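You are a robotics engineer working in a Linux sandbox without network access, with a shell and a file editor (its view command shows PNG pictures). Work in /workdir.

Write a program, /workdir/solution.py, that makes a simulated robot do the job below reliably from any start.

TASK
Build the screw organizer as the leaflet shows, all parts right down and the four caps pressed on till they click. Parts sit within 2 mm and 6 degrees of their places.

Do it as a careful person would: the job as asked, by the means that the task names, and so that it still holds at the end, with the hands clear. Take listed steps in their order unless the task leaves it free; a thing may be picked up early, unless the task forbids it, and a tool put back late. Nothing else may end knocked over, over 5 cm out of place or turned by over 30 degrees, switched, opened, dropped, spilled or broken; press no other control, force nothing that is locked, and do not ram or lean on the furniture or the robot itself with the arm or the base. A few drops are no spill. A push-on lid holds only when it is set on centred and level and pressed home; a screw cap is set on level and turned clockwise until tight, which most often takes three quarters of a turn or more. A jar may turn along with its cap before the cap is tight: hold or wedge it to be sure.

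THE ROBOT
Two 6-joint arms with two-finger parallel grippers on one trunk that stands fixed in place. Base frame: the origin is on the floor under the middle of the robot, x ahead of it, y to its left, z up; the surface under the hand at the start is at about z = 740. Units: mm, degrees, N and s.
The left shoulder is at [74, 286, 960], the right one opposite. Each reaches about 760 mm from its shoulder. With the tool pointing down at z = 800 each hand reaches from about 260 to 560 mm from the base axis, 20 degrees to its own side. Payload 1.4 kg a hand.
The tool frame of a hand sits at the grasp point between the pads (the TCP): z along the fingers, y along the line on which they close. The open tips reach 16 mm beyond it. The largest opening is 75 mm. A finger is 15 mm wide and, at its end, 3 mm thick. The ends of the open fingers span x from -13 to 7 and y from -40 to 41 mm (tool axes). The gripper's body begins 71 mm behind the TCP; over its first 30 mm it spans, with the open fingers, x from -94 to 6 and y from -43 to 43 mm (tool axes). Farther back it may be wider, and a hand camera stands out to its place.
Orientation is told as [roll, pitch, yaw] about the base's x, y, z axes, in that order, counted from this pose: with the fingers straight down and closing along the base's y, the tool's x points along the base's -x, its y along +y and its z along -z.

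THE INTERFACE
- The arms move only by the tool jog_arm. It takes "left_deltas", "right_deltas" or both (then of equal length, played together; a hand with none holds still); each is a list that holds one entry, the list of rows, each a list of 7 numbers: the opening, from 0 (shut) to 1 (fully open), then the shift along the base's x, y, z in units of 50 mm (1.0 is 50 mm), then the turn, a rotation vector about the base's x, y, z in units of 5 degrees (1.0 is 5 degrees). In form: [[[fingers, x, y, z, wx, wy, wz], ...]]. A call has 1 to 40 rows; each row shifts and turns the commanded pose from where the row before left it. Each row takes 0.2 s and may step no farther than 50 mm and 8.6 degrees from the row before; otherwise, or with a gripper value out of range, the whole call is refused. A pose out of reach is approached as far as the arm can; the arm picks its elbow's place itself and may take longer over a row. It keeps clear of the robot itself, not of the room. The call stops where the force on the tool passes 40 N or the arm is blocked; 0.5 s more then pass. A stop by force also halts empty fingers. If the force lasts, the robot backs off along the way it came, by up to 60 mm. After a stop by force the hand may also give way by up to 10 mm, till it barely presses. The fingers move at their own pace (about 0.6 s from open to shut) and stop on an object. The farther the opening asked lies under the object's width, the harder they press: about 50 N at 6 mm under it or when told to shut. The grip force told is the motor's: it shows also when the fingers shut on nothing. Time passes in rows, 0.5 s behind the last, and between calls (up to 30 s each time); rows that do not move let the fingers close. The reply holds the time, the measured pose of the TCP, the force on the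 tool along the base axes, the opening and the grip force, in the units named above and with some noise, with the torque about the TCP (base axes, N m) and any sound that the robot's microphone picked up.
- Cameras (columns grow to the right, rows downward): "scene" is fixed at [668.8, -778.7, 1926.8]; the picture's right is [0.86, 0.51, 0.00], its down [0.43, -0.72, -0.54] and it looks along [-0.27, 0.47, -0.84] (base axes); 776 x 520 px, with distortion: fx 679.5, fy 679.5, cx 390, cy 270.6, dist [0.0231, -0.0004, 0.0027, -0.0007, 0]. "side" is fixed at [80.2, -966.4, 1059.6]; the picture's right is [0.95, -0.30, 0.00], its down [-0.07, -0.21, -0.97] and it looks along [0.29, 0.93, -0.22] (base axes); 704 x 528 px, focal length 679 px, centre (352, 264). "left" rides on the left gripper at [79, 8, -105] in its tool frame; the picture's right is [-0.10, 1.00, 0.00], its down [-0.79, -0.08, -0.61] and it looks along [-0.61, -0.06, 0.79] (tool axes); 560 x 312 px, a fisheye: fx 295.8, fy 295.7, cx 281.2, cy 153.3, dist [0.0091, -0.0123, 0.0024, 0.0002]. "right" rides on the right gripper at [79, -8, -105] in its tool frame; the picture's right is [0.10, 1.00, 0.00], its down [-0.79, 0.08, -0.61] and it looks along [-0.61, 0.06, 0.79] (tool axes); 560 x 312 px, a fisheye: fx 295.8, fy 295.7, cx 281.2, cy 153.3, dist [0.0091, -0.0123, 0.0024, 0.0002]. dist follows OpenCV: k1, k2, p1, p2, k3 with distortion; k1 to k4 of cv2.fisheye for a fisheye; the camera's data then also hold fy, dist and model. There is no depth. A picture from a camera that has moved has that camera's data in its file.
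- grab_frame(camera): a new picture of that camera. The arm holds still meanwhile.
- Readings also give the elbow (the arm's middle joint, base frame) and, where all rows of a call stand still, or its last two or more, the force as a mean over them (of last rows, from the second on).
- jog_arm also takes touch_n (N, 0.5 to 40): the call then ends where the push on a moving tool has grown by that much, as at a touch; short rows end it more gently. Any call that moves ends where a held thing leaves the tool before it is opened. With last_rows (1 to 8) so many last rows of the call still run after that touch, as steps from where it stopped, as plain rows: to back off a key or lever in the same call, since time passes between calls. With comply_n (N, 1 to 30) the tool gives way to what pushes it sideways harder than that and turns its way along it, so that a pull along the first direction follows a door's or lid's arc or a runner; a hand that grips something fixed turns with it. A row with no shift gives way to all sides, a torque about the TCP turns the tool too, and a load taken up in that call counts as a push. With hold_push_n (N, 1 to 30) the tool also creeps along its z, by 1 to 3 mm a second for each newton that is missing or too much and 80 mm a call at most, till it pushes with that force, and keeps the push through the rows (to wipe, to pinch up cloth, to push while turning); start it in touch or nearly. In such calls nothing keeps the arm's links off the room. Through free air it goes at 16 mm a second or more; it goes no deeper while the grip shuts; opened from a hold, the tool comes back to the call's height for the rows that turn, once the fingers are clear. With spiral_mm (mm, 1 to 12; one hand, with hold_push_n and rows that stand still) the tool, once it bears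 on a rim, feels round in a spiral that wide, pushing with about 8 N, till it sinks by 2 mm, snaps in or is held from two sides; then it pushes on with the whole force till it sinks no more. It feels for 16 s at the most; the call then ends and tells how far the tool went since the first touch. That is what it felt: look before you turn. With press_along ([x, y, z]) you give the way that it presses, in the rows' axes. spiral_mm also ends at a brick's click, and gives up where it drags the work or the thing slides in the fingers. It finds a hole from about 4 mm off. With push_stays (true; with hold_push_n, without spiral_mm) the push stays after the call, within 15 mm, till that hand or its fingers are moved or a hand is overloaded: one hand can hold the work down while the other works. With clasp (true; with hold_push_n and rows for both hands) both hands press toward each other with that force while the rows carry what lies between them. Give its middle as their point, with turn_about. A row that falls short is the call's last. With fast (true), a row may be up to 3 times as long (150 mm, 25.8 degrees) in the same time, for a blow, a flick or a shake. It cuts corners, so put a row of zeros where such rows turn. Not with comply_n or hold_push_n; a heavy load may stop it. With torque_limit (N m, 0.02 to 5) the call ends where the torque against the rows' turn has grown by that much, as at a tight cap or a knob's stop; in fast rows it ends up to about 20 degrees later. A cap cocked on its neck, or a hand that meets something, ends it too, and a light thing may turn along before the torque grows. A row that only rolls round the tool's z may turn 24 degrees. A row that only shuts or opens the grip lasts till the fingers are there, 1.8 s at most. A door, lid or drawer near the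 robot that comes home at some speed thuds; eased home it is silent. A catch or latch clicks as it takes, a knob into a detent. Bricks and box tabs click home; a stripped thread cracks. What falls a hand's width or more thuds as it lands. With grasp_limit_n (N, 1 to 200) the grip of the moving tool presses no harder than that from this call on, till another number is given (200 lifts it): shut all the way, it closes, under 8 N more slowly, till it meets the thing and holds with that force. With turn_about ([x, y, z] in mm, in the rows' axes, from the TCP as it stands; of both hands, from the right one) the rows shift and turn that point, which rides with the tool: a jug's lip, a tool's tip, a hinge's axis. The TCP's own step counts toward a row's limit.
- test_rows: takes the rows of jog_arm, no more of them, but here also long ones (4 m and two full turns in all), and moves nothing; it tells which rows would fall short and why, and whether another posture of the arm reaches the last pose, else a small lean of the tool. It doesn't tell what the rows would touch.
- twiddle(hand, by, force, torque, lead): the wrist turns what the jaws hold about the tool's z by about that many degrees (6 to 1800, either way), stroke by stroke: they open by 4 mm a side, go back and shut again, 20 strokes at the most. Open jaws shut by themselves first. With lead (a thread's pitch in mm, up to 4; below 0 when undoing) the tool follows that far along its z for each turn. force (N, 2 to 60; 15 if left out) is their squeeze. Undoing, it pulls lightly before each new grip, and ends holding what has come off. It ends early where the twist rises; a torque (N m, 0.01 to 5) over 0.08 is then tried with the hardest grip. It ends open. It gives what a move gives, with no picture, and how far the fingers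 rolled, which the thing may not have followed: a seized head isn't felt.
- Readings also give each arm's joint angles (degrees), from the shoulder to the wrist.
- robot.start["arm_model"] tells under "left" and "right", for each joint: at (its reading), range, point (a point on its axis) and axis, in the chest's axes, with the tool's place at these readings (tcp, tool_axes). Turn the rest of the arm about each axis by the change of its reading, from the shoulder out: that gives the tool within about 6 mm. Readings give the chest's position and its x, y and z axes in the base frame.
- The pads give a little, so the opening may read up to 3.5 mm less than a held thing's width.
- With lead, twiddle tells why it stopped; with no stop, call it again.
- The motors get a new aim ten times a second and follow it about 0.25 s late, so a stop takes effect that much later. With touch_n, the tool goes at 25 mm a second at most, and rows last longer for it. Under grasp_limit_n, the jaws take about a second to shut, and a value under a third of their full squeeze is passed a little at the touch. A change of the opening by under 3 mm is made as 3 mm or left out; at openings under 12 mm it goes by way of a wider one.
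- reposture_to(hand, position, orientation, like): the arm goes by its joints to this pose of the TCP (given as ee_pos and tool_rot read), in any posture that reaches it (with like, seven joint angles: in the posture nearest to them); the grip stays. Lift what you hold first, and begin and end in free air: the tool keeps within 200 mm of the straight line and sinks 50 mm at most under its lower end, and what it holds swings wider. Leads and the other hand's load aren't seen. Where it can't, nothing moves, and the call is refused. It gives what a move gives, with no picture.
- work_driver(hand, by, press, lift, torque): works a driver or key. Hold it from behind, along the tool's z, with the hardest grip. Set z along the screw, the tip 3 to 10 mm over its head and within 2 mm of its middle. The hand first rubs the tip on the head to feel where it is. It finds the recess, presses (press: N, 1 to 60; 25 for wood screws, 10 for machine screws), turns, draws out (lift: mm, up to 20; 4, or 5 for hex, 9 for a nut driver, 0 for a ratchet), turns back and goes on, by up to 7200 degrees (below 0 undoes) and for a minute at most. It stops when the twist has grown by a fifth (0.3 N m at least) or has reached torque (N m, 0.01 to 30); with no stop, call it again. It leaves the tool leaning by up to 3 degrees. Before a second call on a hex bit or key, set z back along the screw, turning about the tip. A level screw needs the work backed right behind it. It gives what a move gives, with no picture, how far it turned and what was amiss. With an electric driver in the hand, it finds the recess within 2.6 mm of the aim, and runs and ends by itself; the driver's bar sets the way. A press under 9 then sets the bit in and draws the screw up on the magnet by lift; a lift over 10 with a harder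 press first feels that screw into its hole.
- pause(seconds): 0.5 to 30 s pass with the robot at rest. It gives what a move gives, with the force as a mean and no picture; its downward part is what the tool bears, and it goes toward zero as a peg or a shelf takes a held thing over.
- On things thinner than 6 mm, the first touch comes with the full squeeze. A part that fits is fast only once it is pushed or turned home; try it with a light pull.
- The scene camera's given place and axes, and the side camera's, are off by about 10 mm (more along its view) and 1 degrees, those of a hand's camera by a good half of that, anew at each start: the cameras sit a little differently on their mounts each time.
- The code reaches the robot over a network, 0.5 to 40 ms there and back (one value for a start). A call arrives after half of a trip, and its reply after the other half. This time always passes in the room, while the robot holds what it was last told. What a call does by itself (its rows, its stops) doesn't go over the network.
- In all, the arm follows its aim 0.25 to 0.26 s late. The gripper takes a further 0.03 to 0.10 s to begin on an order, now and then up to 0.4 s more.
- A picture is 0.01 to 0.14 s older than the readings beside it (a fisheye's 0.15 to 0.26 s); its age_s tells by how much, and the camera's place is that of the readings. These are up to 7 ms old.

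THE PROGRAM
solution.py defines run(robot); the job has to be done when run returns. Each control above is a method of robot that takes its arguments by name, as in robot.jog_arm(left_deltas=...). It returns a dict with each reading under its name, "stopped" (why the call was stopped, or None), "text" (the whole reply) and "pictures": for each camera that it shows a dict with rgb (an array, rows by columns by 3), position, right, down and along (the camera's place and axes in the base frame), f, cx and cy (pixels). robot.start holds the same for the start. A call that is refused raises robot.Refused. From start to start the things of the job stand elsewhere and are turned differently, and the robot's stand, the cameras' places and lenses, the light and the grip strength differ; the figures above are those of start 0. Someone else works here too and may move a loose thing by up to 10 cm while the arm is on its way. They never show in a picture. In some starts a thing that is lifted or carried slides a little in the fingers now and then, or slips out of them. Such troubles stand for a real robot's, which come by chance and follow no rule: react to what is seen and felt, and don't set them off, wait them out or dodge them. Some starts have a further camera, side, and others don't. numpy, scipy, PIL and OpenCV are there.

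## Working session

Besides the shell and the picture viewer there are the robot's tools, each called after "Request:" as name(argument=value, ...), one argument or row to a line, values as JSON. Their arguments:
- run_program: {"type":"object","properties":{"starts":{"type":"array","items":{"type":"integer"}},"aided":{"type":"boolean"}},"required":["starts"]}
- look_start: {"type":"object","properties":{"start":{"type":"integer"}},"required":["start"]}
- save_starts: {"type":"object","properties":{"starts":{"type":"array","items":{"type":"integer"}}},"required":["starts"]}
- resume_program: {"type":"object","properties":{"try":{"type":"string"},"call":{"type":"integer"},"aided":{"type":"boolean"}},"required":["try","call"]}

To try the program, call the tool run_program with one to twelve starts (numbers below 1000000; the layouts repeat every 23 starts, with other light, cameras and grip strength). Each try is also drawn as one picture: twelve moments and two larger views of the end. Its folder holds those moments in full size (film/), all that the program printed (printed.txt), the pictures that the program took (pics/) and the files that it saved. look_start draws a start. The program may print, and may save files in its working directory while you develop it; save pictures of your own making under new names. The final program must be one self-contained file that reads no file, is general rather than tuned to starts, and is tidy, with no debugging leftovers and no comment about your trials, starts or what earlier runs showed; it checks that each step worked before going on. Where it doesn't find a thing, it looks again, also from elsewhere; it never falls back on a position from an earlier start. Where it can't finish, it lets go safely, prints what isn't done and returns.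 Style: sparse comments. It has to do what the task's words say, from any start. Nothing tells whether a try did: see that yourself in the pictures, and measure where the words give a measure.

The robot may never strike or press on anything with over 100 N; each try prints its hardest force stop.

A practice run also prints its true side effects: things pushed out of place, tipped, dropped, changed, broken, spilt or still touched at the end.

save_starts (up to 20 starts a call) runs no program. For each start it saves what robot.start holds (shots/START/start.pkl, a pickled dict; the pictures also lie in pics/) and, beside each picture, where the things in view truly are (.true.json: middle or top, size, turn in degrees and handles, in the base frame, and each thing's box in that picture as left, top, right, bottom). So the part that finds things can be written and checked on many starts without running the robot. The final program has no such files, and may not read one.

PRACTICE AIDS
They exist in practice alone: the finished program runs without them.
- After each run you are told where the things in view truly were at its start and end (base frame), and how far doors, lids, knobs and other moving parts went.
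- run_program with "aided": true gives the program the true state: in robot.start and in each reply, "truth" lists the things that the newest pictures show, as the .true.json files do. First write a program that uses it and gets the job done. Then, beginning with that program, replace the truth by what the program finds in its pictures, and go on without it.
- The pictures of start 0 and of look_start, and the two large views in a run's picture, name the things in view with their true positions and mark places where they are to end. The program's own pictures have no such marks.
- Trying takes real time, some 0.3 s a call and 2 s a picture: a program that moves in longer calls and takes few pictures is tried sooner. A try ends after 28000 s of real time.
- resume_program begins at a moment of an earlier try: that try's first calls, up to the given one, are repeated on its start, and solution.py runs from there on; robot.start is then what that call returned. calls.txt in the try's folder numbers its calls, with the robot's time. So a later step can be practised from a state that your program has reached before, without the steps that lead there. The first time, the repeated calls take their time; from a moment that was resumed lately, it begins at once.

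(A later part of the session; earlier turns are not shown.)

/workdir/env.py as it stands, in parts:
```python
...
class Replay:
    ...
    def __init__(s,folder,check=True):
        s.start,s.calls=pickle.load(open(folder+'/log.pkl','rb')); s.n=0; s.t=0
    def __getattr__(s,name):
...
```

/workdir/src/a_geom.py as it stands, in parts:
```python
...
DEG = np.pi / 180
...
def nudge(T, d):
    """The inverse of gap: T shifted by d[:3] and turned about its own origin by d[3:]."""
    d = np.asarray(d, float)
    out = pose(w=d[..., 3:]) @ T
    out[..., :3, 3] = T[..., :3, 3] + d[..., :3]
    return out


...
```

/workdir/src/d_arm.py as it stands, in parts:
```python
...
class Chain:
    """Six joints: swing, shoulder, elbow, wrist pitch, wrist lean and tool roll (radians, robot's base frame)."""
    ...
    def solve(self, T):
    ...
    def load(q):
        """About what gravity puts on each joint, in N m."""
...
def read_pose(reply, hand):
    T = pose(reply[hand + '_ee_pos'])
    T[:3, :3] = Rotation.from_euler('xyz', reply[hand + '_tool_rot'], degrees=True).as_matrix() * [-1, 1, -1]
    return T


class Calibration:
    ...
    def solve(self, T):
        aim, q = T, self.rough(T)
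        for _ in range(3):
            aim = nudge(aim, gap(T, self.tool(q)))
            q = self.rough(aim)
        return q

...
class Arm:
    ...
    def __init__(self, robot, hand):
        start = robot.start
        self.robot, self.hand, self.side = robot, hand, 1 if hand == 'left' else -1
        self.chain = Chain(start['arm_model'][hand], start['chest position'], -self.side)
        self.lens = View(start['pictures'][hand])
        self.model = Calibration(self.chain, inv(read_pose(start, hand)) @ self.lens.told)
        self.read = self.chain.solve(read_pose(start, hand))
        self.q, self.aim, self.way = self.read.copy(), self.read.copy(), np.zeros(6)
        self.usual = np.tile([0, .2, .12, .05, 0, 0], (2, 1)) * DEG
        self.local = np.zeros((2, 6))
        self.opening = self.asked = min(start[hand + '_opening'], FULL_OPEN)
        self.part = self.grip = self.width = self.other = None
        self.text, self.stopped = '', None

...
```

```bash
cd /workdir && cat src/f_find.py src/g_room.py src/j_look.py
```

```text
# ---------------------------------------------------------------- finding loose parts

class Evidence:
    """How much each spot of some pictures speaks for a material where the known bodies show none of it."""

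    def __init__(self, views, bodies, material):
        self.views, self.maps = views, []
        trust = np.array([2, 2, 2, 0.4, 0.4, 0.5, 1.2])
        trust[material] = 0
        for view in views:
            xs, ys = (np.arange(0.5, n, 2) for n in view.size)
            pixels = grid(ys, xs)[:, ::-1]
            hits, odds = view.hits(bodies, pixels), view.odds(pixels)
            wanted, expected = odds[:, material], odds[np.arange(len(odds)), hits.material]
            ratio = np.clip(np.log((wanted + 0.01) / (0.85 * expected + 0.15 * (1 - wanted) + 0.01)), -2, 2)
            ratio, depth, most = (np.float32(a).reshape(len(ys), -1) for a in (ratio, hits.depth, trust[hits.material]))
            self.maps.append((np.minimum(ratio, cv2.erode(most, np.ones((3, 3)))), cv2.erode(depth, np.ones((2, 2)))))

    def _read(self, k, points):
        view, (ratio, depth) = self.views[k], self.maps[k]
        pixels = view.project(points)
        to = view.eye - points
        seen = view.shows(pixels) & (sample(depth, pixels / 2 - 0.25) > norm(to) - 5)
        return sample(ratio, pixels / 2 - 0.25) * seen, seen, to

    def at(self, points):
        """The mean over the pictures that show each point, less where they are few."""
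        values, seen, _ = zip(*(self._read(k, points) for k in range(len(self.views))))
        return np.sum(values, 0) / (np.sum(seen, 0) + 1)

    def over(self, solid, poses, count=120):
        """The sum over the solid's outline at each pose, in square centimetres."""
        points, areas = solid.patches(count)
        points, areas = move(poses, points), areas @ np.swapaxes(poses[:, :3, :3], 1, 2)
        total = np.zeros(len(poses))
        for k, view in enumerate(self.views):
            if view.shows(view.project(poses[:1, :3, 3]), -40)[0]:
                value, _, to = self._read(k, points)
                total += (value * np.maximum((areas * unit(to)).sum(-1), 0)).sum(1) * (1 if view.fisheye else 0.5)
        return total / 100 + 2 * np.minimum(lowest(solid, poses) + 1, 0)


def climb(score, poses, mm, degrees, rounds=9, keep=12, brood=14):
    """Random local search from the best of some poses."""
    values = score(poses)
    for size in np.geomspace(1, 0.15, rounds):
        best = np.argsort(-values)[:keep]
        steps = RANDOM.normal(size=(len(best) * brood, 6)) * np.repeat([mm, degrees * DEG], 3) * size
        young = nudge(np.repeat(poses[best], brood, 0), steps * (RANDOM.random(steps.shape) < 0.6))
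        poses, values = np.concatenate([poses[best], young]), np.r_[values[best], score(young)]
    return poses[values.argmax()], values.max()


def lowest(solid, T):
    return move(T, solid.corners)[..., 2].min(-1)


def guesses(kind, spot, reach, n=900):
    """Poses in which a part may rest near a spot: on one of its sides, or leaning any way."""
    sides = np.concatenate([turn(X, (0, 0, 90, 180, 270)), turn(Y, (90, 270))])
    poses = turn(Z, RANDOM.uniform(0, 360, n)) @ sides[RANDOM.integers(len(sides), size=n)]
    poses[::3] = pose(w=RANDOM.normal(size=(n, 3))[::3] * 0.5) @ poses[::3]
    poses[:, 2, 3] = RANDOM.choice([0, 0, MAT_Z, MAT_Z, 18, BASE_Z], n) - lowest(kind.solid, poses)
    poses[:, :2, 3] = spot[:2] + RANDOM.normal(size=(n, 2)) * reach
    return poses


def look_alikes(kind, T):
    """The poses that give a part nearly the same outline."""
    flips = [np.eye(4)] + [shift(Z, 2 * c[2]) @ turn(X, 180) for c in (kind.solid.adds[0].corners.mean(0), np.zeros(3))]
    if kind is POST:
        return T @ products(np.array(flips + [shift(Z, 8)]), turn(Z, (0, 90, 180, 270)))
    return T @ np.array(flips[:2])


def seeing(views, kind, T, count=6):
    """The pictures that show most of a part."""
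    def gain(view):
        pixels = view.project(move(T, kind.solid.patches(30)[0]))
        return (view.shows(pixels) & (view.hits([], pixels).body < 0)).sum() * view.f[0] / norm(T[:3, 3] - view.eye)

    gains = np.array([gain(view) for view in views])
    return [views[k] for k in np.argsort(-gains)[:count] if gains[k] > 0.15 * gains.max()] or views[:1]


def levelled(T, degrees):
    """The pose with its most upright axis set upright, if that takes less than so many degrees."""
    k = abs(T[2, :3]).argmax()
    w = np.cross(T[:3, k] * np.sign(T[2, k]), Z)
    return nudge(T, np.r_[0, 0, 0, w]) if norm(w) < degrees * DEG else None


def fit_resting(kind, T, views, others, mm, degrees):
    """Fits a part that lies still, and takes it as level where it nearly is."""
    near = min(norm(T[:3, 3] - view.eye) / view.f[0] for view in views)
    fit = fit_part(kind.solid, T, spread(mm, degrees), views, others, *stages_for(mm / near))
    level = levelled(fit.T, 25 if kind is CAP else 4)
    if level is not None:
        flat = fit_part(kind.solid, level, spread(1.2, (0.2, 0.2, 2)), views, others, (5, 3, 2.5))
        if flat.score > fit.score - 0.04 * fit.count:
            return flat
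    return fit


def identify(kind, T, views, others, room, mm=1.5, degrees=5):
    """The best fit among the look-alikes of a pose; its lead is by how much it beats any that lies otherwise."""
    views, fits = seeing(views, kind, T), []
    for U in look_alikes(kind, T):
        U = shift(Z, max(-lowest(kind.solid, U), 0)) @ U
        fit = fit_resting(kind, U, views, others, mm, degrees)
        floating = room.above(move(fit.T, kind.solid.skin(4)), 2)
        fit.score -= 0.02 * fit.count * np.clip(max(floating, -lowest(kind.solid, fit.T)) - 2, 0, 8)
        fit.score -= 0.1 * fit.count * (kind is CAP and fit.T[2, 2] < 0)
        fits.append(fit)
    best = max(fits, key=lambda fit: fit.score)
    rivals = [fit.score for fit in fits if apart(fit.T @ kind.twins, best.T)[1].min() > 40]
    best.lead = best.score - max(rivals, default=-np.inf)
    return best


def search(scene, views, missing, room):
    """Looks all over the table for parts of one material; gives those it finds their poses."""
    xs, ys = np.arange(-230, 290, 4), np.arange(-470, 471, 4)
    spots = grid(xs, ys, (5, 17, 30, 50))
    evidence = Evidence(views, scene.bodies(), missing[0].kind.material)
    heat = cv2.GaussianBlur(evidence.at(spots).reshape(len(xs), len(ys), -1), (0, 0), 1.3).ravel()
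    for _ in range(len(missing) + 6):
        missing, k = [part for part in missing if part.T is None], heat.argmax()
        if not missing or heat[k] < 0.35:
            return
        found = {}
        for kind in ORDER:
            if any(part.kind is kind for part in missing):
                found[kind] = max((climb(lambda poses: evidence.over(kind.solid, poses),
                                         guesses(kind, spots[k], kind.solid.radius / 3), 4, 12) for _ in range(2)),
                                  key=lambda option: option[1])
        kind = max(found, key=lambda kind: found[kind][1])
        T, value = found[kind]
        heat[norm(spots[:, :2] - spots[k, :2]) < 15] = 0
        if value < 4:
            continue
        fit = identify(kind, T, views, scene.bodies(), room)
        note(kind.name, spots[k], 'v', np.array([f[1] for f in found.values()]), 'q %.2f n %d lead %.0f' % (fit.quality, fit.count, fit.lead))
        if fit.quality > 0.35:
            next(part for part in missing if part.kind is kind).settle(fit, views)
            heat[kind.solid.holds(move(inv(fit.T), spots), 14)] = 0


# ---------------------------------------------------------------- moving without touching anything

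class Room:
    """The height of all that stands on and round the table, on a millimetre grid, widened by several margins."""

    HALF = np.array([420, 600])

    def __init__(self, bodies, kit):
        self.kit = kit
        x, y = np.ogrid[-self.HALF[0]:self.HALF[0] + 1, -self.HALF[1]:self.HALF[1] + 1]
        beam = kit[0, 0] * x + kit[0, 1] * y + kit[0, 3] < 180
        leaflet = np.clip((x - 172) * 2, 0, 250) * (abs(y) < 250)
        height = np.float32(functools.reduce(np.maximum, [
            155 * beam, leaflet, 2000 * (x > 395), 165 * (y > 475), 70 * (y < -440)]))
        for body in bodies:
            for piece in body.solid.adds:
                corners = move(body.T, piece.corners)
                cells = np.clip(np.round(corners[:, :2] + self.HALF), 0, 2 * self.HALF).astype(np.int32)
                low, high = cells.min(0), cells.max(0) + 1
                patch = np.zeros(high - low, np.float32)
                cv2.fillConvexPoly(patch, cv2.convexHull((cells - low)[:, ::-1].copy()), float(corners[:, 2].max()))
                area = height[low[0]:high[0], low[1]:high[1]]
                np.maximum(area, patch, out=area)
        self.maps = {r: cv2.dilate(height, cv2.getStructuringElement(cv2.MORPH_ELLIPSE if r < 6 else cv2.MORPH_RECT,
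                                                                     (2 * r + 1,) * 2)) for r in (2, 5, 9, 18)}

    def above(self, points, margin):
        """How far the lowest of each set of points lies above what is within a margin of it."""
        cells = np.clip(points[..., :2] + self.HALF + 0.5, 0, 2 * self.HALF).astype(np.int32)
        return (points[..., 2] - self.maps[margin][cells[..., 0], cells[..., 1]]).min(-1)


class Mover:
    """Routes and viewpoints for the arms."""

    def __init__(self, scene):
        self.scene, self.rooms = scene, {}

    def room(self, *but):
        bodies = [b for b in self.scene.bodies(*but) if not getattr(b, 'held', False)]
        key = np.round([b.T for b in bodies] + [self.scene.kit], 1).tobytes()
        if key not in self.rooms:
            self.rooms = {**dict(list(self.rooms.items())[-2:]), key: Room(bodies, self.scene.kit)}
        return self.rooms[key]

    @staticmethod
    def cloud(arm, q, opening=None):
        """Points on the fingers with what they hold, on the hand and on the arm."""
        fingers, hand, limbs = arm.points(q, arm.opening if opening is None else opening)
        if arm.part is not None:
            fingers = np.concatenate([fingers, move(arm.model.tool(q) @ arm.grip, arm.part.solid.skin(8))], -2)
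        return fingers, hand, limbs

    def spare(self, arm, q, others=None):
        """Millimetres to spare beyond the margins for free travel, at each posture. others: the other arm's points."""
        fingers, hand, limbs = self.cloud(arm, q)
        room = self.room()
        near = np.concatenate([fingers[:, ::3], hand], 1)
        spare = np.min([room.above(fingers, 9) - 10, room.above(hand, 18) - 12, room.above(limbs, 18) - 15,
                        move(self.scene.kit, near)[..., 0].min(1) - 130], 0)
        if others is None:
            others = np.vstack(self.cloud(arm.other, arm.other.q))
        ok = spare > -20
        spare[ok] = np.minimum(spare[ok], distance(np.concatenate([near, limbs], 1)[ok], others) - 32)
        return spare

    def route(self, arm, goal):
        """Joint waypoints to a posture, or None."""
        def raised(q, mm):
            return arm.model.rough(shift(Z, mm) @ arm.model.tool(q))

        def length(way):
            return norm(np.diff([arm.q, *way], axis=0) * [2, 2, 2, 1, 1, 0.6]).sum()

        ends = np.minimum(self.spare(arm, np.array([arm.q, goal])), 0)
        ups = [[[]] + [[raised(q, mm)] for mm in (50, 110)] for q in (arm.q, goal)]
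        middles = [[]] + [[np.r_[swing, parked(arm)[1:4], q[4:] * k]] for q in (arm.q, goal) for k in (0, 1)
                          for swing in (arm.q[0], goal[0], parked(arm)[0])]
        ways = [a + m + b + [goal] for a in ups[0] for b in ups[1] for m in middles]
        ways.sort(key=length)
        wild = (arm.q + goal) / 2 + RANDOM.normal(size=(80, 6)) * 30 * DEG
        ways += sorted([ups[0][1] * (k % 2) + [q] + ups[1][1] * (k % 2) + [goal] for k, q in enumerate(wild)], key=length)
        for way in ways:
            if len(way) > 1 and arm.chain.room(np.array(way[:-1])).min() < 2:
                continue
            path = interpolate([arm.q, *way], 1.5)
            gone = [np.r_[0, np.cumsum(abs(np.diff(p, axis=0)).max(1))] / DEG for p in (path, path[::-1])]
            least = np.minimum(np.where(gone[0] < 12, ends[0], 0), np.where(gone[1][::-1] < 12, ends[1], 0)) - 1.5
            if all((self.spare(arm, path[k::4]) > least[k::4]).all() for k in (1, 3, 0, 2) if k < len(path)):
                return way

    def go(self, arm, goal):
        if abs(goal - arm.q).max() < 0.3 * DEG:
            return
        way = self.route(arm, goal)
        if way is None and abs(arm.other.q - parked(arm.other)).max() > 5 * DEG:
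            self.go_alone(arm.other, parked(arm.other))
            way = self.route(arm, goal)
        self._drive(arm, way)

    def go_alone(self, arm, goal):
        self._drive(arm, self.route(arm, goal))

    @staticmethod
    def _drive(arm, way):
        if way is None:
            raise Trouble(f'no free way for the {arm.hand} arm')
        if not arm.travel(way):
            raise Trouble(f'the {arm.hand} arm was stopped: {arm.stopped}')

    def park(self, arm):
        if abs(arm.q - parked(arm)).max() > 5 * DEG:
            self.go_alone(arm, parked(arm))

    def vantages(self, arm, target, distances, elevations, cost, count, others=None):
        """Free postures from which the hand's camera looks at a point, cheapest first, with the camera's poses."""
        n = 6000
        up, around = RANDOM.uniform(*elevations, n) * DEG, RANDOM.uniform(0, 2 * np.pi, n)
        back = np.stack([np.cos(up) * np.cos(around), np.cos(up) * np.sin(around), np.sin(up)], 1)
        cameras = frame(RANDOM.normal(size=(n, 3)) - Z * 2 * np.cos(up)[:, None], -back,
                        target + back * RANDOM.uniform(*distances, (n, 1))) @ turn(X, -9)
        q = arm.model.rough(cameras @ inv(arm.model.mount()))
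        ok = arm.chain.room(q) > 6
        q, cameras = q[ok], cameras[ok]
        order = np.argsort(cost(q, cameras) + norm(q - arm.q) * 0.15)
        found = []
        for k in range(0, min(len(order), 600), 40):
            found += list(order[k:k + 40][self.spare(arm, q[order[k:k + 40]], others) > 3])
            if len(found) >= count:
                break
        return q[found[:count]], cameras[found[:count]]


def distance(sets, others):
    """The least distance of each set of points from some others, up to 60 mm."""
    near = ((sets > others.min(0) - 60) & (sets < others.max(0) + 60)).all(-1)
    gaps = np.full(near.shape, 60.0)
    if near.any():
        gaps[near] = np.minimum(cKDTree(others).query(sets[near], distance_upper_bound=60)[0], 60)
    return gaps.min(-1)


def parked(arm):
    return np.array([arm.side * 22, 0, 92, 72, 0, 0]) * DEG


# ---------------------------------------------------------------- looking round

class Looker:
    """Takes the hand cameras to where they see what is not yet known well enough."""

    SPOTS = grid(np.arange(-190, 191, 31.6), np.arange(-420, 421, 30), [25])

    def __init__(self, scene, mover):
        self.scene, self.mover = scene, mover

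    def _clear(self, arm, cameras, points):
        """For each camera pose, how well it shows each point: 0 if out of view or behind the hand."""
        lens = arm.lens
        pixels = grid(*[np.arange(4, n, 8) for n in lens.size[::-1]])[:, ::-1]
        lens.T = shift(Z, 1000) @ arm.model.mount()
        mask = Hits(gripper(shift(Z, 1000), arm.opening, FINGER_SEEN), lens.eye, lens.rays(pixels)).body < 0
        mask = cv2.erode(np.float32(mask).reshape(-1, len(range(4, lens.size[0], 8))), np.ones((3, 3)))
        pixels = lens.project(points, cameras)
        sharp = np.minimum(300 / norm(points - cameras[:, None, :3, 3]), 1.1) ** 2
        return sample(mask, pixels / 8 - 0.5) * lens.shows(pixels, 15) * sharp

    def _shown(self, arm, cameras):
        shown = self._clear(arm, cameras, self.SPOTS)
        for row, eye in zip(shown, cameras[:, :3, 3]):
            row *= Hits(self.scene.bodies(), eye, unit(self.SPOTS - eye)).depth > norm(self.SPOTS - eye) - 15
        return shown

    def sweep(self, arm, need, count):
        """Pictures that cover the arm's side of the table; need tells how much each spot still wants one."""
        views, own = [], np.clip(self.SPOTS[:, 1] * arm.side / 100 + 0.8, 0.1, 1)
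        for _ in range(count):
            want = need * own
            options = [self.mover.vantages(arm, self.SPOTS[k], (230, 400), (40, 90), lambda q, cameras: RANDOM.random(len(q)), 10)
                       for k in RANDOM.choice(len(want), 5, p=want ** 2 / (want @ want))]
            q, cameras = (np.concatenate(column) for column in zip(*options))
            if not len(q):
                continue
            shown = self._shown(arm, cameras)
            kit = self._clear(arm, cameras, grid((-100, 0, 100), np.arange(-350, 351, 70), [20])).sum(1)
            k = np.argmax(shown @ want * np.minimum(kit / 8, 1) / (4 + norm(q - arm.q)))
            self.mover.go(arm, q[k])
            view, = self.scene.shoot(arm)
            note('sweep', arm.hand, q[k] / DEG, 'err', (arm.q - q[k]) / DEG, 'q %.2f n %d' % (view.fit.quality, view.fit.count), view.placed)
            if view.placed:
                views.append(view)
                need *= 1 - 0.6 * shown[k]
                arm.asked = 0
        return views

    def find_missing(self, count=3):
        """Sweeps the table until every part is found."""
        scene, views, need = self.scene, [], np.ones(len(self.SPOTS))
        for _ in range(4):
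            for arm in scene.arms:
                if arm.part is None:
                    views += self.sweep(arm, need, count)
                    self.mover.park(arm)
            views += scene.shoot(*scene.mounts)
            for material in (WALNUT, CHERRY, PINE):
                missing = [part for part in scene.parts if part.T is None and part.kind.material == material]
                if missing:
                    search(scene, views, missing, self.mover.room())
            for part in scene.parts:
                if part.T is not None and not part.certain:
                    self.inspect(part)
            if all(part.T is not None for part in scene.parts):
                return
            count = 2

    def close_up(self, part, earlier):
        """A picture of a part from nearby and from a new side, by whichever free hand gets the better one."""
        spot, options = move(part.T, part.solid.centre), []
        points = move(part.T, part.solid.patches(30)[0])
        sides = unit(np.array([view.eye for view in earlier if view.fisheye] + [spot + Z]) - spot)

        def cost(q, cameras):
            to = cameras[:, :3, 3] - spot
            return norm(to) / 120 + 2 * (unit(to) @ sides.T).max(1) ** 3

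        for arm in self.scene.arms:
            if arm.part is None:
                q, cameras = self.mover.vantages(arm, spot, (170 + part.solid.radius / 2, 380), (25, 75), cost, 25,
                                                 np.vstack(self.mover.cloud(arm.other, parked(arm.other))))
                for posture, price, eye in zip(q, cost(q, cameras), cameras[:, :3, 3]):
                    hits = Hits(self.scene.bodies(part), eye, unit(points - eye))
                    options.append((price + 4 * np.mean(hits.depth < norm(points - eye) - 2), arm, posture))
        if not options:
            return []
        _, arm, posture = min(options, key=lambda option: option[0])
        self.mover.go(arm, posture)
        return [view for view in self.scene.shoot(arm) if view.placed]

    def inspect(self, part):
        """Looks closer until it is clear how a part lies; forgets it if it is not there."""
        fresh = []
        for _ in range(4):
            fresh += self.close_up(part, fresh + part.views[:1])
            if not fresh:
                continue
            views, others, kind = seeing(fresh + part.views, part.kind, part.T), self.scene.bodies(part), part.kind
            evidence = Evidence(views, others, kind.material)
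            T, _ = climb(lambda poses: evidence.over(kind.solid, poses), guesses(kind, part.T[:3, 3], 8), 4, 12)
            fit = max((identify(kind, U, views, others, self.mover.room(part)) for U in (part.T, T)), key=lambda fit: fit.score)
            part.settle(fit, views)
            note('inspect', kind.name, fit.T[:3, 3], 'q %.2f n %d lead %.0f' % (fit.quality, fit.count, fit.lead))
            if part.certain:
                return
        if not fresh or fit.quality < 0.4:
            part.T = None
```

```bash
cd /workdir && cat dev/log.py dev/survey.py tools.py; ls runs; ls runs/008_start0; cat runs/008_start0/dev.txt | tail -60
```

```text
import pickle, time as _time
class Logged:
    def __init__(self, robot):
        self._r=robot; self.start=robot.start; self.Refused=robot.Refused; self.calls=[]; self.n=0
    def __getattr__(self, name):
        f=getattr(self._r,name)
        def call(**kw):
            try: r=f(**kw)
            except self.Refused as e:
                self.calls.append((name,kw,e)); raise
            self.calls.append((name,kw,r)); self.n+=1
            if 'time_s' in r: self.t=r['time_s']
            return r
        return call
    def dump(self):
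        def slim(r):
            if isinstance(r,Exception): return RuntimeError(str(r))
            r=dict(r)
            if r.get('pictures'): r['pictures']={k:{**p,'rgb':cv2.imencode('.png',np.ascontiguousarray(p['rgb']))[1]} for k,p in r['pictures'].items()}
            return r
        pickle.dump((self.start,[(n,k,slim(r)) for n,k,r in self.calls]),open('log.pkl','wb'))
_LOG=open('dev.txt','a',buffering=1)
def note(*a):
    with np.printoptions(precision=2,suppress=True,linewidth=200): print(*a,file=_LOG)
def run(robot):
    robot=Logged(robot); out=[]
    try:
        scene=Scene(robot); mover=Mover(scene); looker=Looker(scene,mover)
        scene.find_kit()
        for arm in scene.arms: mover.park(arm)
        looker.find_missing()
        print('found',sum(p.T is not None for p in scene.parts),sum(p.certain for p in scene.parts),robot.t)
        pickle.dump(([p.T for p in scene.parts],[(a.model.x,a.model.P,a.model.kit) for a in scene.arms]),open('found.pkl','wb'))
        arm=scene.arms[1]; arm.asked=30
        for x,y,tilt in ((0,-30,15),(-70,-100,0)):
            T=pose([x,y,130])@turn(Y,180-tilt); q=arm.model.solve(T)
            if arm.chain.room(q)<5: continue
            mover.go(arm,q)
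            keys=np.array([[0,0,50.],[20,0,50],[-20,0,50]])
            for d in ((0,0,0),(0,0,-20),(0,0,-4),(0,0,-3),(.6,0,0),(0,.6,0),(-.6,0,0),(0,0,4),(0,0,-4)):
                T=pose(d)@T
                if norm(np.array(d))>1: arm.line(T,25)
                errs=[]
                for k in range(5):
                    errs.append((move(arm.tool,keys)-move(T,keys))[0])
                    if arm.trim(T,keys,.25,1)<.25 : errs.append((move(arm.tool,keys)-move(T,keys))[0]); break
                note(d,*errs)
    finally: robot.dump()
import pickle, json, numpy as np, cv2
def load(s): return pickle.load(open(f'/workdir/shots/{s}/start.pkl','rb'))
def truth(s):
    out=[]
    for c in ['scene','right','left','side']:
        try: t=json.load(open(f'/workdir/shots/{s}/pics/000_{c}.true.json'))['things']
        except FileNotFoundError: continue
        for o in t:
            if not any(o['name']==p['name'] and o['centre']==p['centre'] for p in out): out.append(o)
    return out
def save(name,rgb): cv2.imwrite('/workdir/v/'+name+'.png',np.ascontiguousarray(rgb[...,::-1]))
def zoom(rgb,x0,y0,x1,y1,k): return cv2.resize(rgb[y0:y1,x0:x1],None,fx=k,fy=k,interpolation=cv2.INTER_CUBIC)
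003_start6
004_start0
005_start14
005_start32
005_start9
006_start12
006_start21
006_start3
006_start9
007_start1
007_start10
007_start13
007_start15
007_start17
007_start2
007_start20
007_start21
007_start22
007_start3
007_start6
007_start7
008_start0
008_start15
008_start16
008_start19
008_start4
008_start6
calls.txt
dev.txt
film
film.png
found.pkl
log.pkl
pics
printed.txt
solution.py
sweep left [-28.18  44.44  66.63  68.55   0.8  -64.24] err [-0.23  0.22  1.06 -0.43  1.21 -0.27] q 0.72 n 1154 True
sweep left [-43.37  41.03  80.49  66.82  19.1  -42.1 ] err [-0.02  0.35  0.29  0.17 -0.32  0.18] q 0.64 n 1653 True
sweep left [-25.18  21.09 109.24  51.22  16.47 -55.69] err [-0.08  0.02  0.52 -0.11  0.04 -0.04] q 0.67 n 1627 True
sweep right [-17.96  21.39  98.58  78.57   0.31  11.5 ] err [-0.02  0.54  0.09 -0.06 -0.48  0.14] q 0.64 n 1451 True
sweep right [-26.54  33.94  76.03  80.19 -11.5    8.37] err [ 0.07  0.53  0.1   0.33  0.19 -0.08] q 0.71 n 1028 True
sweep right [ 2.2  39.13 75.61 78.09  2.3   1.  ] err [ 0.16  0.57 -0.23 -0.01  0.03 -0.2 ] q 0.70 n 1631 True
cap [  26. -170.   30.] v [30.61 66.07] q 0.74 n 376 lead 97
cap [ -30. -166.   30.] v [ 5.86 57.13] q 0.62 n 379 lead 47
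cap [ 138. -106.   17.] v [-15.44  53.42] q 0.81 n 356 lead 101
corner post [-126.  274.   30.] v [71.97 49.78] q 0.69 n 590 lead 49
corner post [138. 222.  17.] v [62.07 38.38] q 0.74 n 367 lead 34
corner post [-130.  342.   17.] v [48.59 33.27] q 0.72 n 273 lead 33
cap [-134. -114.   17.] v [ 9.69 25.51] q 0.73 n 192 lead 53
corner post [-130.  298.   30.] v [72.11] q 0.69 n 542 lead 57
(0, 0, 0) [-0.88 -0.91 -1.42] [-0.73 -0.14 -1.37] [-0.76 -0.07 -1.36] [ 1.38 -0.49  1.38] [ 0.23 -0.79 -0.25]
(0, 0, -20) [-2.08 -0.22 -1.43] [-1.63 -1.07 -1.43] [ 0.15 -0.15  0.03] [0.04 0.25 0.03] [0.07 0.26 0.09]
(0, 0, -4) [-0.18  1.18 -1.74] [ 0.98  0.8  -0.69] [ 0.57  0.48 -0.26] [-0.2   0.14  0.17] [ 0.29 -0.71  0.21]
(0, 0, -3) [-2.06 -0.94 -1.22] [-0.11 -0.01 -0.08]
(0.6, 0, 0) [-0.71 -0.01 -0.08] [-0.58 -0.55 -0.62] [-0.54 -0.46 -0.62] [-0.76 -0.56 -0.57] [ 0.36 -0.01  0.98]
(0, 0.6, 0) [-0.36  0.89  0.7 ] [ 0.1  -0.41  0.67] [-0.74  0.5  -0.03] [-0.62 -0.33 -1.87] [-0.28 -0.14 -0.05]
(-0.6, 0, 0) [0.92 0.57 0.1 ] [0.36 0.6  0.15] [0.45 0.08 0.45] [0.46 0.02 0.45] [-0.78 -0.25 -1.  ]
(0, 0, 4) [-1.03  0.17 -2.41] [-1.13 -0.24 -2.3 ] [-0.09  0.34  0.05] [ 0.02 -0.21  0.21] [ 0.06 -0.17  0.31]
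(0, 0, -4) [-0.38 -0.78 -1.17] [-0.07 -0.61 -0.63] [-0.21 -0.23 -0.58] [-0.21 -0.23 -0.58] [0.17 0.57 0.8 ]
(0, 0, 0) [-1.77  0.17 -2.22] [-0.5   0.06 -0.31] [-0.5  -0.28 -0.21] [-0.31 -0.19 -0.29] [1.79 0.39 0.44]
(0, 0, -20) [ 0.31  0.44 -0.4 ] [-0.37  0.22 -0.89] [-0.35 -0.07 -0.98] [0.97 0.29 1.19] [-0.1   0.18  0.28]
(0, 0, -4) [-0.9  -0.24 -0.38] [-0.02 -0.77 -0.33] [-0.19 -0.33 -0.26] [ 0.12 -0.41 -0.2 ] [ 0.5  -0.24 -0.34]
(0, 0, -3) [-0.63 -0.75 -0.47] [ 0.07 -0.38 -0.76] [ 0.31  0.14 -0.14] [-0.94  0.71 -0.48] [-0.6  -0.58 -0.22]
(0.6, 0, 0) [-1.53  0.94 -0.1 ] [-0.09  0.45  0.5 ] [0.47 0.55 0.26] [-0.56 -1.13 -1.13] [-0.1  -0.13 -0.42]
(0, 0.6, 0) [ 1.58 -0.5   0.87] [1.83 0.52 0.6 ] [ 0.57 -0.01 -0.22] [ 0.45 -0.05 -0.22] [-1.26  1.12 -0.64]
(-0.6, 0, 0) [ 1.51 -0.12  0.48] [ 1.43 -0.37  0.38] [-0.88 -1.18 -0.59] [-0.95  0.68 -0.28] [0.52 0.08 0.43]
(0, 0, 4) [-0.42  1.   -0.42] [0.28 0.44 0.05] [0.33 0.42 0.08] [ 1.04 -0.82  0.48] [ 0.01  0.84 -0.13]
(0, 0, -4) [-0.44 -1.   -1.03] [-0.63 -0.84 -1.3 ] [-0.01  0.02  0.35] [-0.47 -0.09 -0.05] [-0.47 -0.09 -0.05]
```

```bash
cd /workdir && cat t32.py | head -50; cat > t33.py <<'EOF'
from env import *
folder=sys.argv[1]
start,calls=pickle.load(open(folder+'/log.pkl','rb'))
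hand='right'
ch=Chain(start['arm_model'][hand], start['chest position'], 1)
T=read_pose(start,hand)
prev=ch.solve(T); paim=prev.copy()
out=[]
for n,k,r in calls:
    if n=='jog_arm' and hand+'_deltas' in k:
        rows=np.array(k[hand+'_deltas'][0])
        aims=[]
        for row in rows:
            T=nudge(T,row[1:]*np.repeat([50,5*DEG],3)); aims.append(ch.solve(T))
        q=ch.solve(read_pose(r,hand))
        out.append((len(rows),np.array(aims),paim,prev,q,r[hand+'_joint angles']))
        prev=q; paim=aims[-1]
for n,aims,paim,prev,q,ja in out[-int(sys.argv[2]):]:
    print(n,'daim',(aims[-1]-paim)/DEG,'dq',(q-prev)/DEG,'lead',(aims[-1]-q)/DEG)
print(calls[-1][2]['text'])
EOF
python3 t33.py runs/008_start0 50
```

```text
from t26 import *
VERB[0]=False
data=[]
for s in (20,7,17,2,1):
    scene,views=survey(f'runs/007_start{s}')
    Ts=pickle.load(open(f'v/found{s}.pkl','rb'))[0]
    for p,T in zip(scene.parts,Ts): p.T=T
    base=[v.smooth.copy() for v in views]
    for g in (1,1.6,2.2):
        out=[]
        for v,b in zip(views,base): v.lin=(b/120)**g*120/g
        import types
        for kinds in ((POST,),(LONG_WALL,SHORT_WALL),(LONG_DIVIDER,CROSS_DIVIDER)):
          R=[]
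          for p in scene.parts:
            if p.kind in kinds:
              for v in views[2:]:
                o=Outline(v,[p],scene.bodies(p),v.eye,2.5,1.5)
                t,w=o.match(np.zeros(6),1.0); ok=(w>.6)&o.sure&(abs(o.contrast.mean(1))>40)
                if not ok.any(): continue
                ss=np.arange(-3,3.01,.25); prof=sample(v.lin,(o.pixels+t[:,None]*o.normals)[ok,None]+ss[:,None]*o.normals[ok,None]).mean(2)
                d=np.maximum(np.diff(prof,axis=1)*np.sign(o.contrast.mean(1))[ok,None],0)**2
                cen=(d*(ss[1:]+ss[:-1])/2).sum(1)/(d.sum(1)+1e-9)
                R+=list((t[ok]+cen)*np.sign(o.contrast.mean(1))[ok])
          out.append('%.2f (%d)'%(np.mean(R),len(R)))
        print(s,g,out)
4 daim [-0.11 -0.42  0.   -1.45  0.   -0.08] dq [-0.07 -0.47  0.06 -0.2  -0.   -0.07] lead [-0.54 -1.54  0.74 -0.57 -0.73 -0.74]
3 daim [-0.   -0.07 -0.   -0.07  0.   -0.19] dq [-0.09 -0.03  0.02  0.01 -0.09 -0.29] lead [-0.45 -1.58  0.72 -0.65 -0.64 -0.64]
4 daim [ 0.   -0.05  0.   -0.13 -0.    1.74] dq [-0.02 -0.07  0.1  -0.13 -0.    0.38] lead [-0.43 -1.56  0.62 -0.64 -0.64  0.73]
3 daim [ 0.   -0.06  0.   -0.03  0.    0.11] dq [ 0.03 -0.21 -0.06 -0.34 -0.    0.04] lead [-0.46 -1.41  0.68 -0.33 -0.64  0.8 ]
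3 daim [-0.   -0.11  0.49 -0.   -0.    0.06] dq [-0.12 -0.16  0.58 -0.13 -0.05 -0.03] lead [-0.34 -1.36  0.59 -0.2  -0.59  0.89]
8 daim [ 1.32  4.92  1.83 -4.09  1.8   0.14] dq [ 0.58  2.62  1.69 -3.85  0.33  0.07] lead [ 0.41  0.93  0.73 -0.44  0.88  0.95]
4 daim [ 0.   -2.47  0.13  0.    0.09  0.  ] dq [ 0.02 -0.08  0.14 -0.05  0.09  0.22] lead [ 0.39 -1.46  0.71 -0.4   0.88  0.73]
4 daim [-0.   -0.22  0.   -0.   -0.   -1.94] dq [ 0.01  0.02  0.02 -0.03  0.02 -0.49] lead [ 0.38 -1.7   0.7  -0.36  0.86 -0.72]
3 daim [ 0.   -0.32  0.06  0.   -0.    0.  ] dq [ 0.02 -0.58  0.04 -0.07 -0.   -0.08] lead [ 0.36 -1.43  0.72 -0.3   0.86 -0.64]
4 daim [-0.    0.    0.32 -0.39  0.08  1.95] dq [ 0.03 -0.11  0.39 -0.28 -0.    0.13] lead [ 0.33 -1.32  0.65 -0.41  0.94  1.18]
3 daim [ 0.   -0.    0.07 -0.09  0.16  0.28] dq [ 0.01  0.    0.05 -0.1   0.39  0.7 ] lead [ 0.32 -1.32  0.66 -0.4   0.72  0.75]
5 daim [-1.29  3.36 -1.67 -0.29 -2.08 -2.1 ] dq [-0.48  1.07 -0.09 -0.26 -0.61 -0.49] lead [-0.49  0.97 -0.92 -0.44 -0.75 -0.86]
3 daim [ 0.    0.   -0.13 -0.    0.    0.  ] dq [-0.13  0.07 -0.13  0.06  0.01 -0.13] lead [-0.36  0.9  -0.91 -0.5  -0.76 -0.74]
3 daim [ 0.    0.   -0.04  0.   -0.26 -0.39] dq [-0.12 -0.04  0.03 -0.04 -0.38 -0.42] lead [-0.24  0.93 -0.99 -0.45 -0.64 -0.71]
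3 daim [-0.   -0.   -0.12  0.   -0.08 -0.  ] dq [-0.01  0.06 -0.08  0.03  0.01 -0.11] lead [-0.22  0.88 -1.03 -0.48 -0.73 -0.59]
4 daim [-0.    0.    0.    0.   -0.14  1.65] dq [-0.04  0.02  0.   -0.14 -0.09  0.06] lead [-0.18  0.86 -1.03 -0.34 -0.78  1.  ]
4 daim [ 0.   -0.   -0.06  1.39 -0.05  0.3 ] dq [ 0.02 -0.03 -0.04  0.25 -0.06  0.52] lead [-0.2   0.89 -1.05  0.8  -0.78  0.78]
5 daim [ 1.28  0.33  2.23 -2.1   2.24  0.09] dq [ 0.53  0.34  0.51 -0.74  0.68  0.13] lead [ 0.55  0.88  0.67 -0.56  0.78  0.74]
4 daim [ 0.11 -2.44  0.   -0.1   0.    0.  ] dq [ 0.07 -0.12  0.04 -0.22  0.05 -0.02] lead [ 0.59 -1.44  0.63 -0.44  0.73  0.77]
3 daim [ 0.07 -0.21  0.12 -0.    0.   -0.  ] dq [ 0.11 -0.16 -0.07  0.03  0.03  0.01] lead [ 0.55 -1.5   0.82 -0.47  0.69  0.75]
4 daim [ 0.   -0.07  0.19  0.   -0.   -1.67] dq [ 0.18 -0.03  0.22  0.01 -0.02 -0.22] lead [ 0.36 -1.54  0.79 -0.48  0.72 -0.7 ]
4 daim [-0.   -0.11 -0.   -0.07  0.38  1.85] dq [ 0.   -0.15  0.1  -0.09  0.41  0.3 ] lead [ 0.36 -1.5   0.69 -0.45  0.68  0.84]
3 daim [ 0.23 -0.06  0.   -0.11  0.    0.19] dq [ 0.29 -0.03 -0.07  0.09 -0.01  0.19] lead [ 0.3  -1.53  0.76 -0.65  0.69  0.84]
3 daim [ 0.   -0.06  0.   -0.34  0.39  0.16] dq [-0.07 -0.16  0.05 -0.25  0.26  0.13] lead [ 0.38 -1.42  0.71 -0.74  0.82  0.87]
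3 daim [-0.    0.    0.22 -0.15  0.12 -0.  ] dq [ 0.01  0.02  0.06 -0.17  0.02  0.01] lead [ 0.36 -1.44  0.87 -0.72  0.93  0.86]
3 daim [0.   0.   0.08 0.   0.15 0.  ] dq [ 0.03 -0.06  0.43 -0.3   0.39  0.13] lead [ 0.33 -1.38  0.52 -0.41  0.69  0.73]
4 daim [-1.89 -0.22  0.   -0.34 -3.09 -2.38] dq [-0.97 -0.15  0.03 -0.11 -1.45 -0.97] lead [-0.58 -1.46  0.49 -0.64 -0.96 -0.68]
4 daim [-0.   -0.07 -0.    0.    0.    1.78] dq [-0.29 -0.29  0.01 -0.18 -0.34  0.11] lead [-0.29 -1.23  0.48 -0.47 -0.62  0.98]
3 daim [ 0.    0.    0.33 -0.27 -0.54  0.  ] dq [ 0.05 -0.03  0.1  -0.21 -0.19  0.35] lead [-0.34 -1.2   0.72 -0.52 -0.97  0.63]
4 daim [ 0.   -0.07  0.28 -0.   -0.06 -1.91] dq [ 0.03 -0.04  0.29 -0.13 -0.01 -0.47] lead [-0.37 -1.24  0.71 -0.38 -1.03 -0.81]
3 daim [-0.   -0.12  0.13  0.   -0.11 -0.12] dq [-0.01 -0.02  0.03 -0.01  0.   -0.01] lead [-0.35 -1.33  0.8  -0.38 -1.13 -0.92]
3 daim [ 0.   -0.15  0.1   0.   -0.1  -0.15] dq [-0.08 -0.05  0.24 -0.05 -0.52 -0.38] lead [-0.27 -1.43  0.66 -0.33 -0.72 -0.69]
3 daim [-0.56 -0.13  0.   -0.29  0.   -0.  ] dq [-0.34 -0.3   0.04 -0.24 -0.02 -0.14] lead [-0.49 -1.26  0.62 -0.37 -0.7  -0.55]
3 daim [-0.    0.    0.24 -0.   -0.15 -0.  ] dq [-0.05 -0.02  0.06 -0.04 -0.    0.05] lead [-0.44 -1.24  0.81 -0.33 -0.85 -0.6 ]
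3 daim [ 0.   -0.06  0.2   0.   -0.23  0.  ] dq [-0.08 -0.05  0.38 -0.03 -0.04 -0.08] lead [-0.37 -1.24  0.62 -0.3  -1.04 -0.52]
3 daim [-0.   -0.13  0.   -0.23 -0.28 -0.  ] dq [-0.09  0.08 -0.12  0.05 -0.61  0.01] lead [-0.28 -1.44  0.74 -0.58 -0.71 -0.54]
3 daim [-0.35 -0.19 -0.   -0.21  0.   -0.41] dq [-0.14 -0.34  0.17 -0.32 -0.02 -0.44] lead [-0.49 -1.3   0.57 -0.47 -0.68 -0.51]
4 daim [ 2.45  4.04 -3.47  3.4   3.55  2.81] dq [ 1.54  1.72 -1.91  2.19  2.17  1.41] lead [ 0.43  1.02 -1.    0.75  0.69  0.88]
5 daim [ 0.05 -2.73 -0.62  0.9  -1.74  0.07] dq [ 0.06 -0.21 -0.85  1.08 -0.52  0.26] lead [ 0.41 -1.49 -0.76  0.57 -0.52  0.69]
4 daim [ 0.   -0.08 -0.    0.    1.67 -1.72] dq [ 0.01 -0.12  0.03 -0.15  0.36 -0.39] lead [ 0.4  -1.46 -0.79  0.72  0.78 -0.64]
3 daim [-0.   -0.   -0.    0.04  0.1  -0.  ] dq [ 0.01  0.01 -0.04  0.03  0.   -0.09] lead [ 0.39 -1.47 -0.75  0.73  0.88 -0.55]
4 daim [0.   0.   0.   0.2  0.17 1.58] dq [-0.   -0.09 -0.03  0.08  0.4   0.3 ] lead [ 0.39 -1.38 -0.72  0.85  0.65  0.74]
4 daim [ 0.2   2.66 -0.    0.1   0.    0.21] dq [0.4  0.27 0.   0.03 0.05 0.1 ] lead [ 0.2   1.01 -0.72  0.91  0.6   0.85]
3 daim [0.   0.   0.   0.06 0.33 0.27] dq [-0.    0.12 -0.03  0.25  0.14  0.09] lead [ 0.2   0.89 -0.69  0.72  0.79  1.02]
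5 daim [-1.46  0.23  2.2  -2.65 -2.14 -2.03] dq [-0.89  0.4   0.69 -1.3  -0.65 -0.49] lead [-0.37  0.72  0.81 -0.63 -0.7  -0.52]
4 daim [ 0.   -2.44  0.   -0.   -0.24  0.  ] dq [-0.1  -0.13  0.08 -0.08 -0.18  0.01] lead [-0.27 -1.59  0.73 -0.55 -0.76 -0.53]
3 daim [ 0.   -0.25  0.    0.   -0.18  0.  ] dq [-0.   -0.46  0.14 -0.11 -0.22 -0.2 ] lead [-0.27 -1.38  0.6  -0.44 -0.71 -0.33]
3 daim [-0.   -0.    0.29 -0.31 -0.   -0.  ] dq [ 0.02 -0.05  0.17 -0.13 -0.    0.02] lead [-0.29 -1.33  0.72 -0.62 -0.71 -0.35]
3 daim [ 0.   -0.06  0.   -0.08  0.    0.  ] dq [-0.    0.02 -0.03  0.01  0.   -0.  ] lead [-0.29 -1.41  0.75 -0.71 -0.71 -0.35]
3 daim [ 0.   -0.09 -0.   -0.13  0.    0.  ] dq [-0.04 -0.25  0.23 -0.49 -0.02 -0.04] lead [-0.25 -1.26  0.52 -0.35 -0.69 -0.31]
time_s: 170.3
left_ee_pos: [328.4, 414.4, 1039.5]
left_tool_rot: [0.7, -17.1, 22.2]
left_ft_force: [0.1, 0.6, -0.1]
left_mean force: [0.78, 0.16, -0.08]
left_ft_torque: [-0.02, -0.01, 0.02]
left_opening: 0.0
left_gripper_force: 34.4
left_joint angles: [-22.7, -0.6, 0.0, 91.1, 72.4, 90.5, -0.5]
left_elbow: [76.0, 307.1, 1223.9]
right_ee_pos: [324.1, -223.5, 841.0]
right_tool_rot: [1.5, 2.1, 4.8]
right_ft_force: [5.2, 1.5, -0.7]
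right_mean force: [5.11, 1.9, -0.58]
right_ft_torque: [-0.07, 0.08, -0.03]
right_opening: 29.9
right_gripper_force: 0.0
right_joint angles: [13.7, 19.7, 0.0, 114.8, 47.3, 88.2, 8.9]
right_elbow: [166.1, -273.8, 1209.2]
right joints allow a turn about the tool's z of: [110.0, -130.0]
chest position: [-0.1, -0.1, 960.0]
chest axes: [[1.0, 0.0, 0.0], [0.0, 1.0, 0.0], [0.0, 0.0, 1.0]]
```

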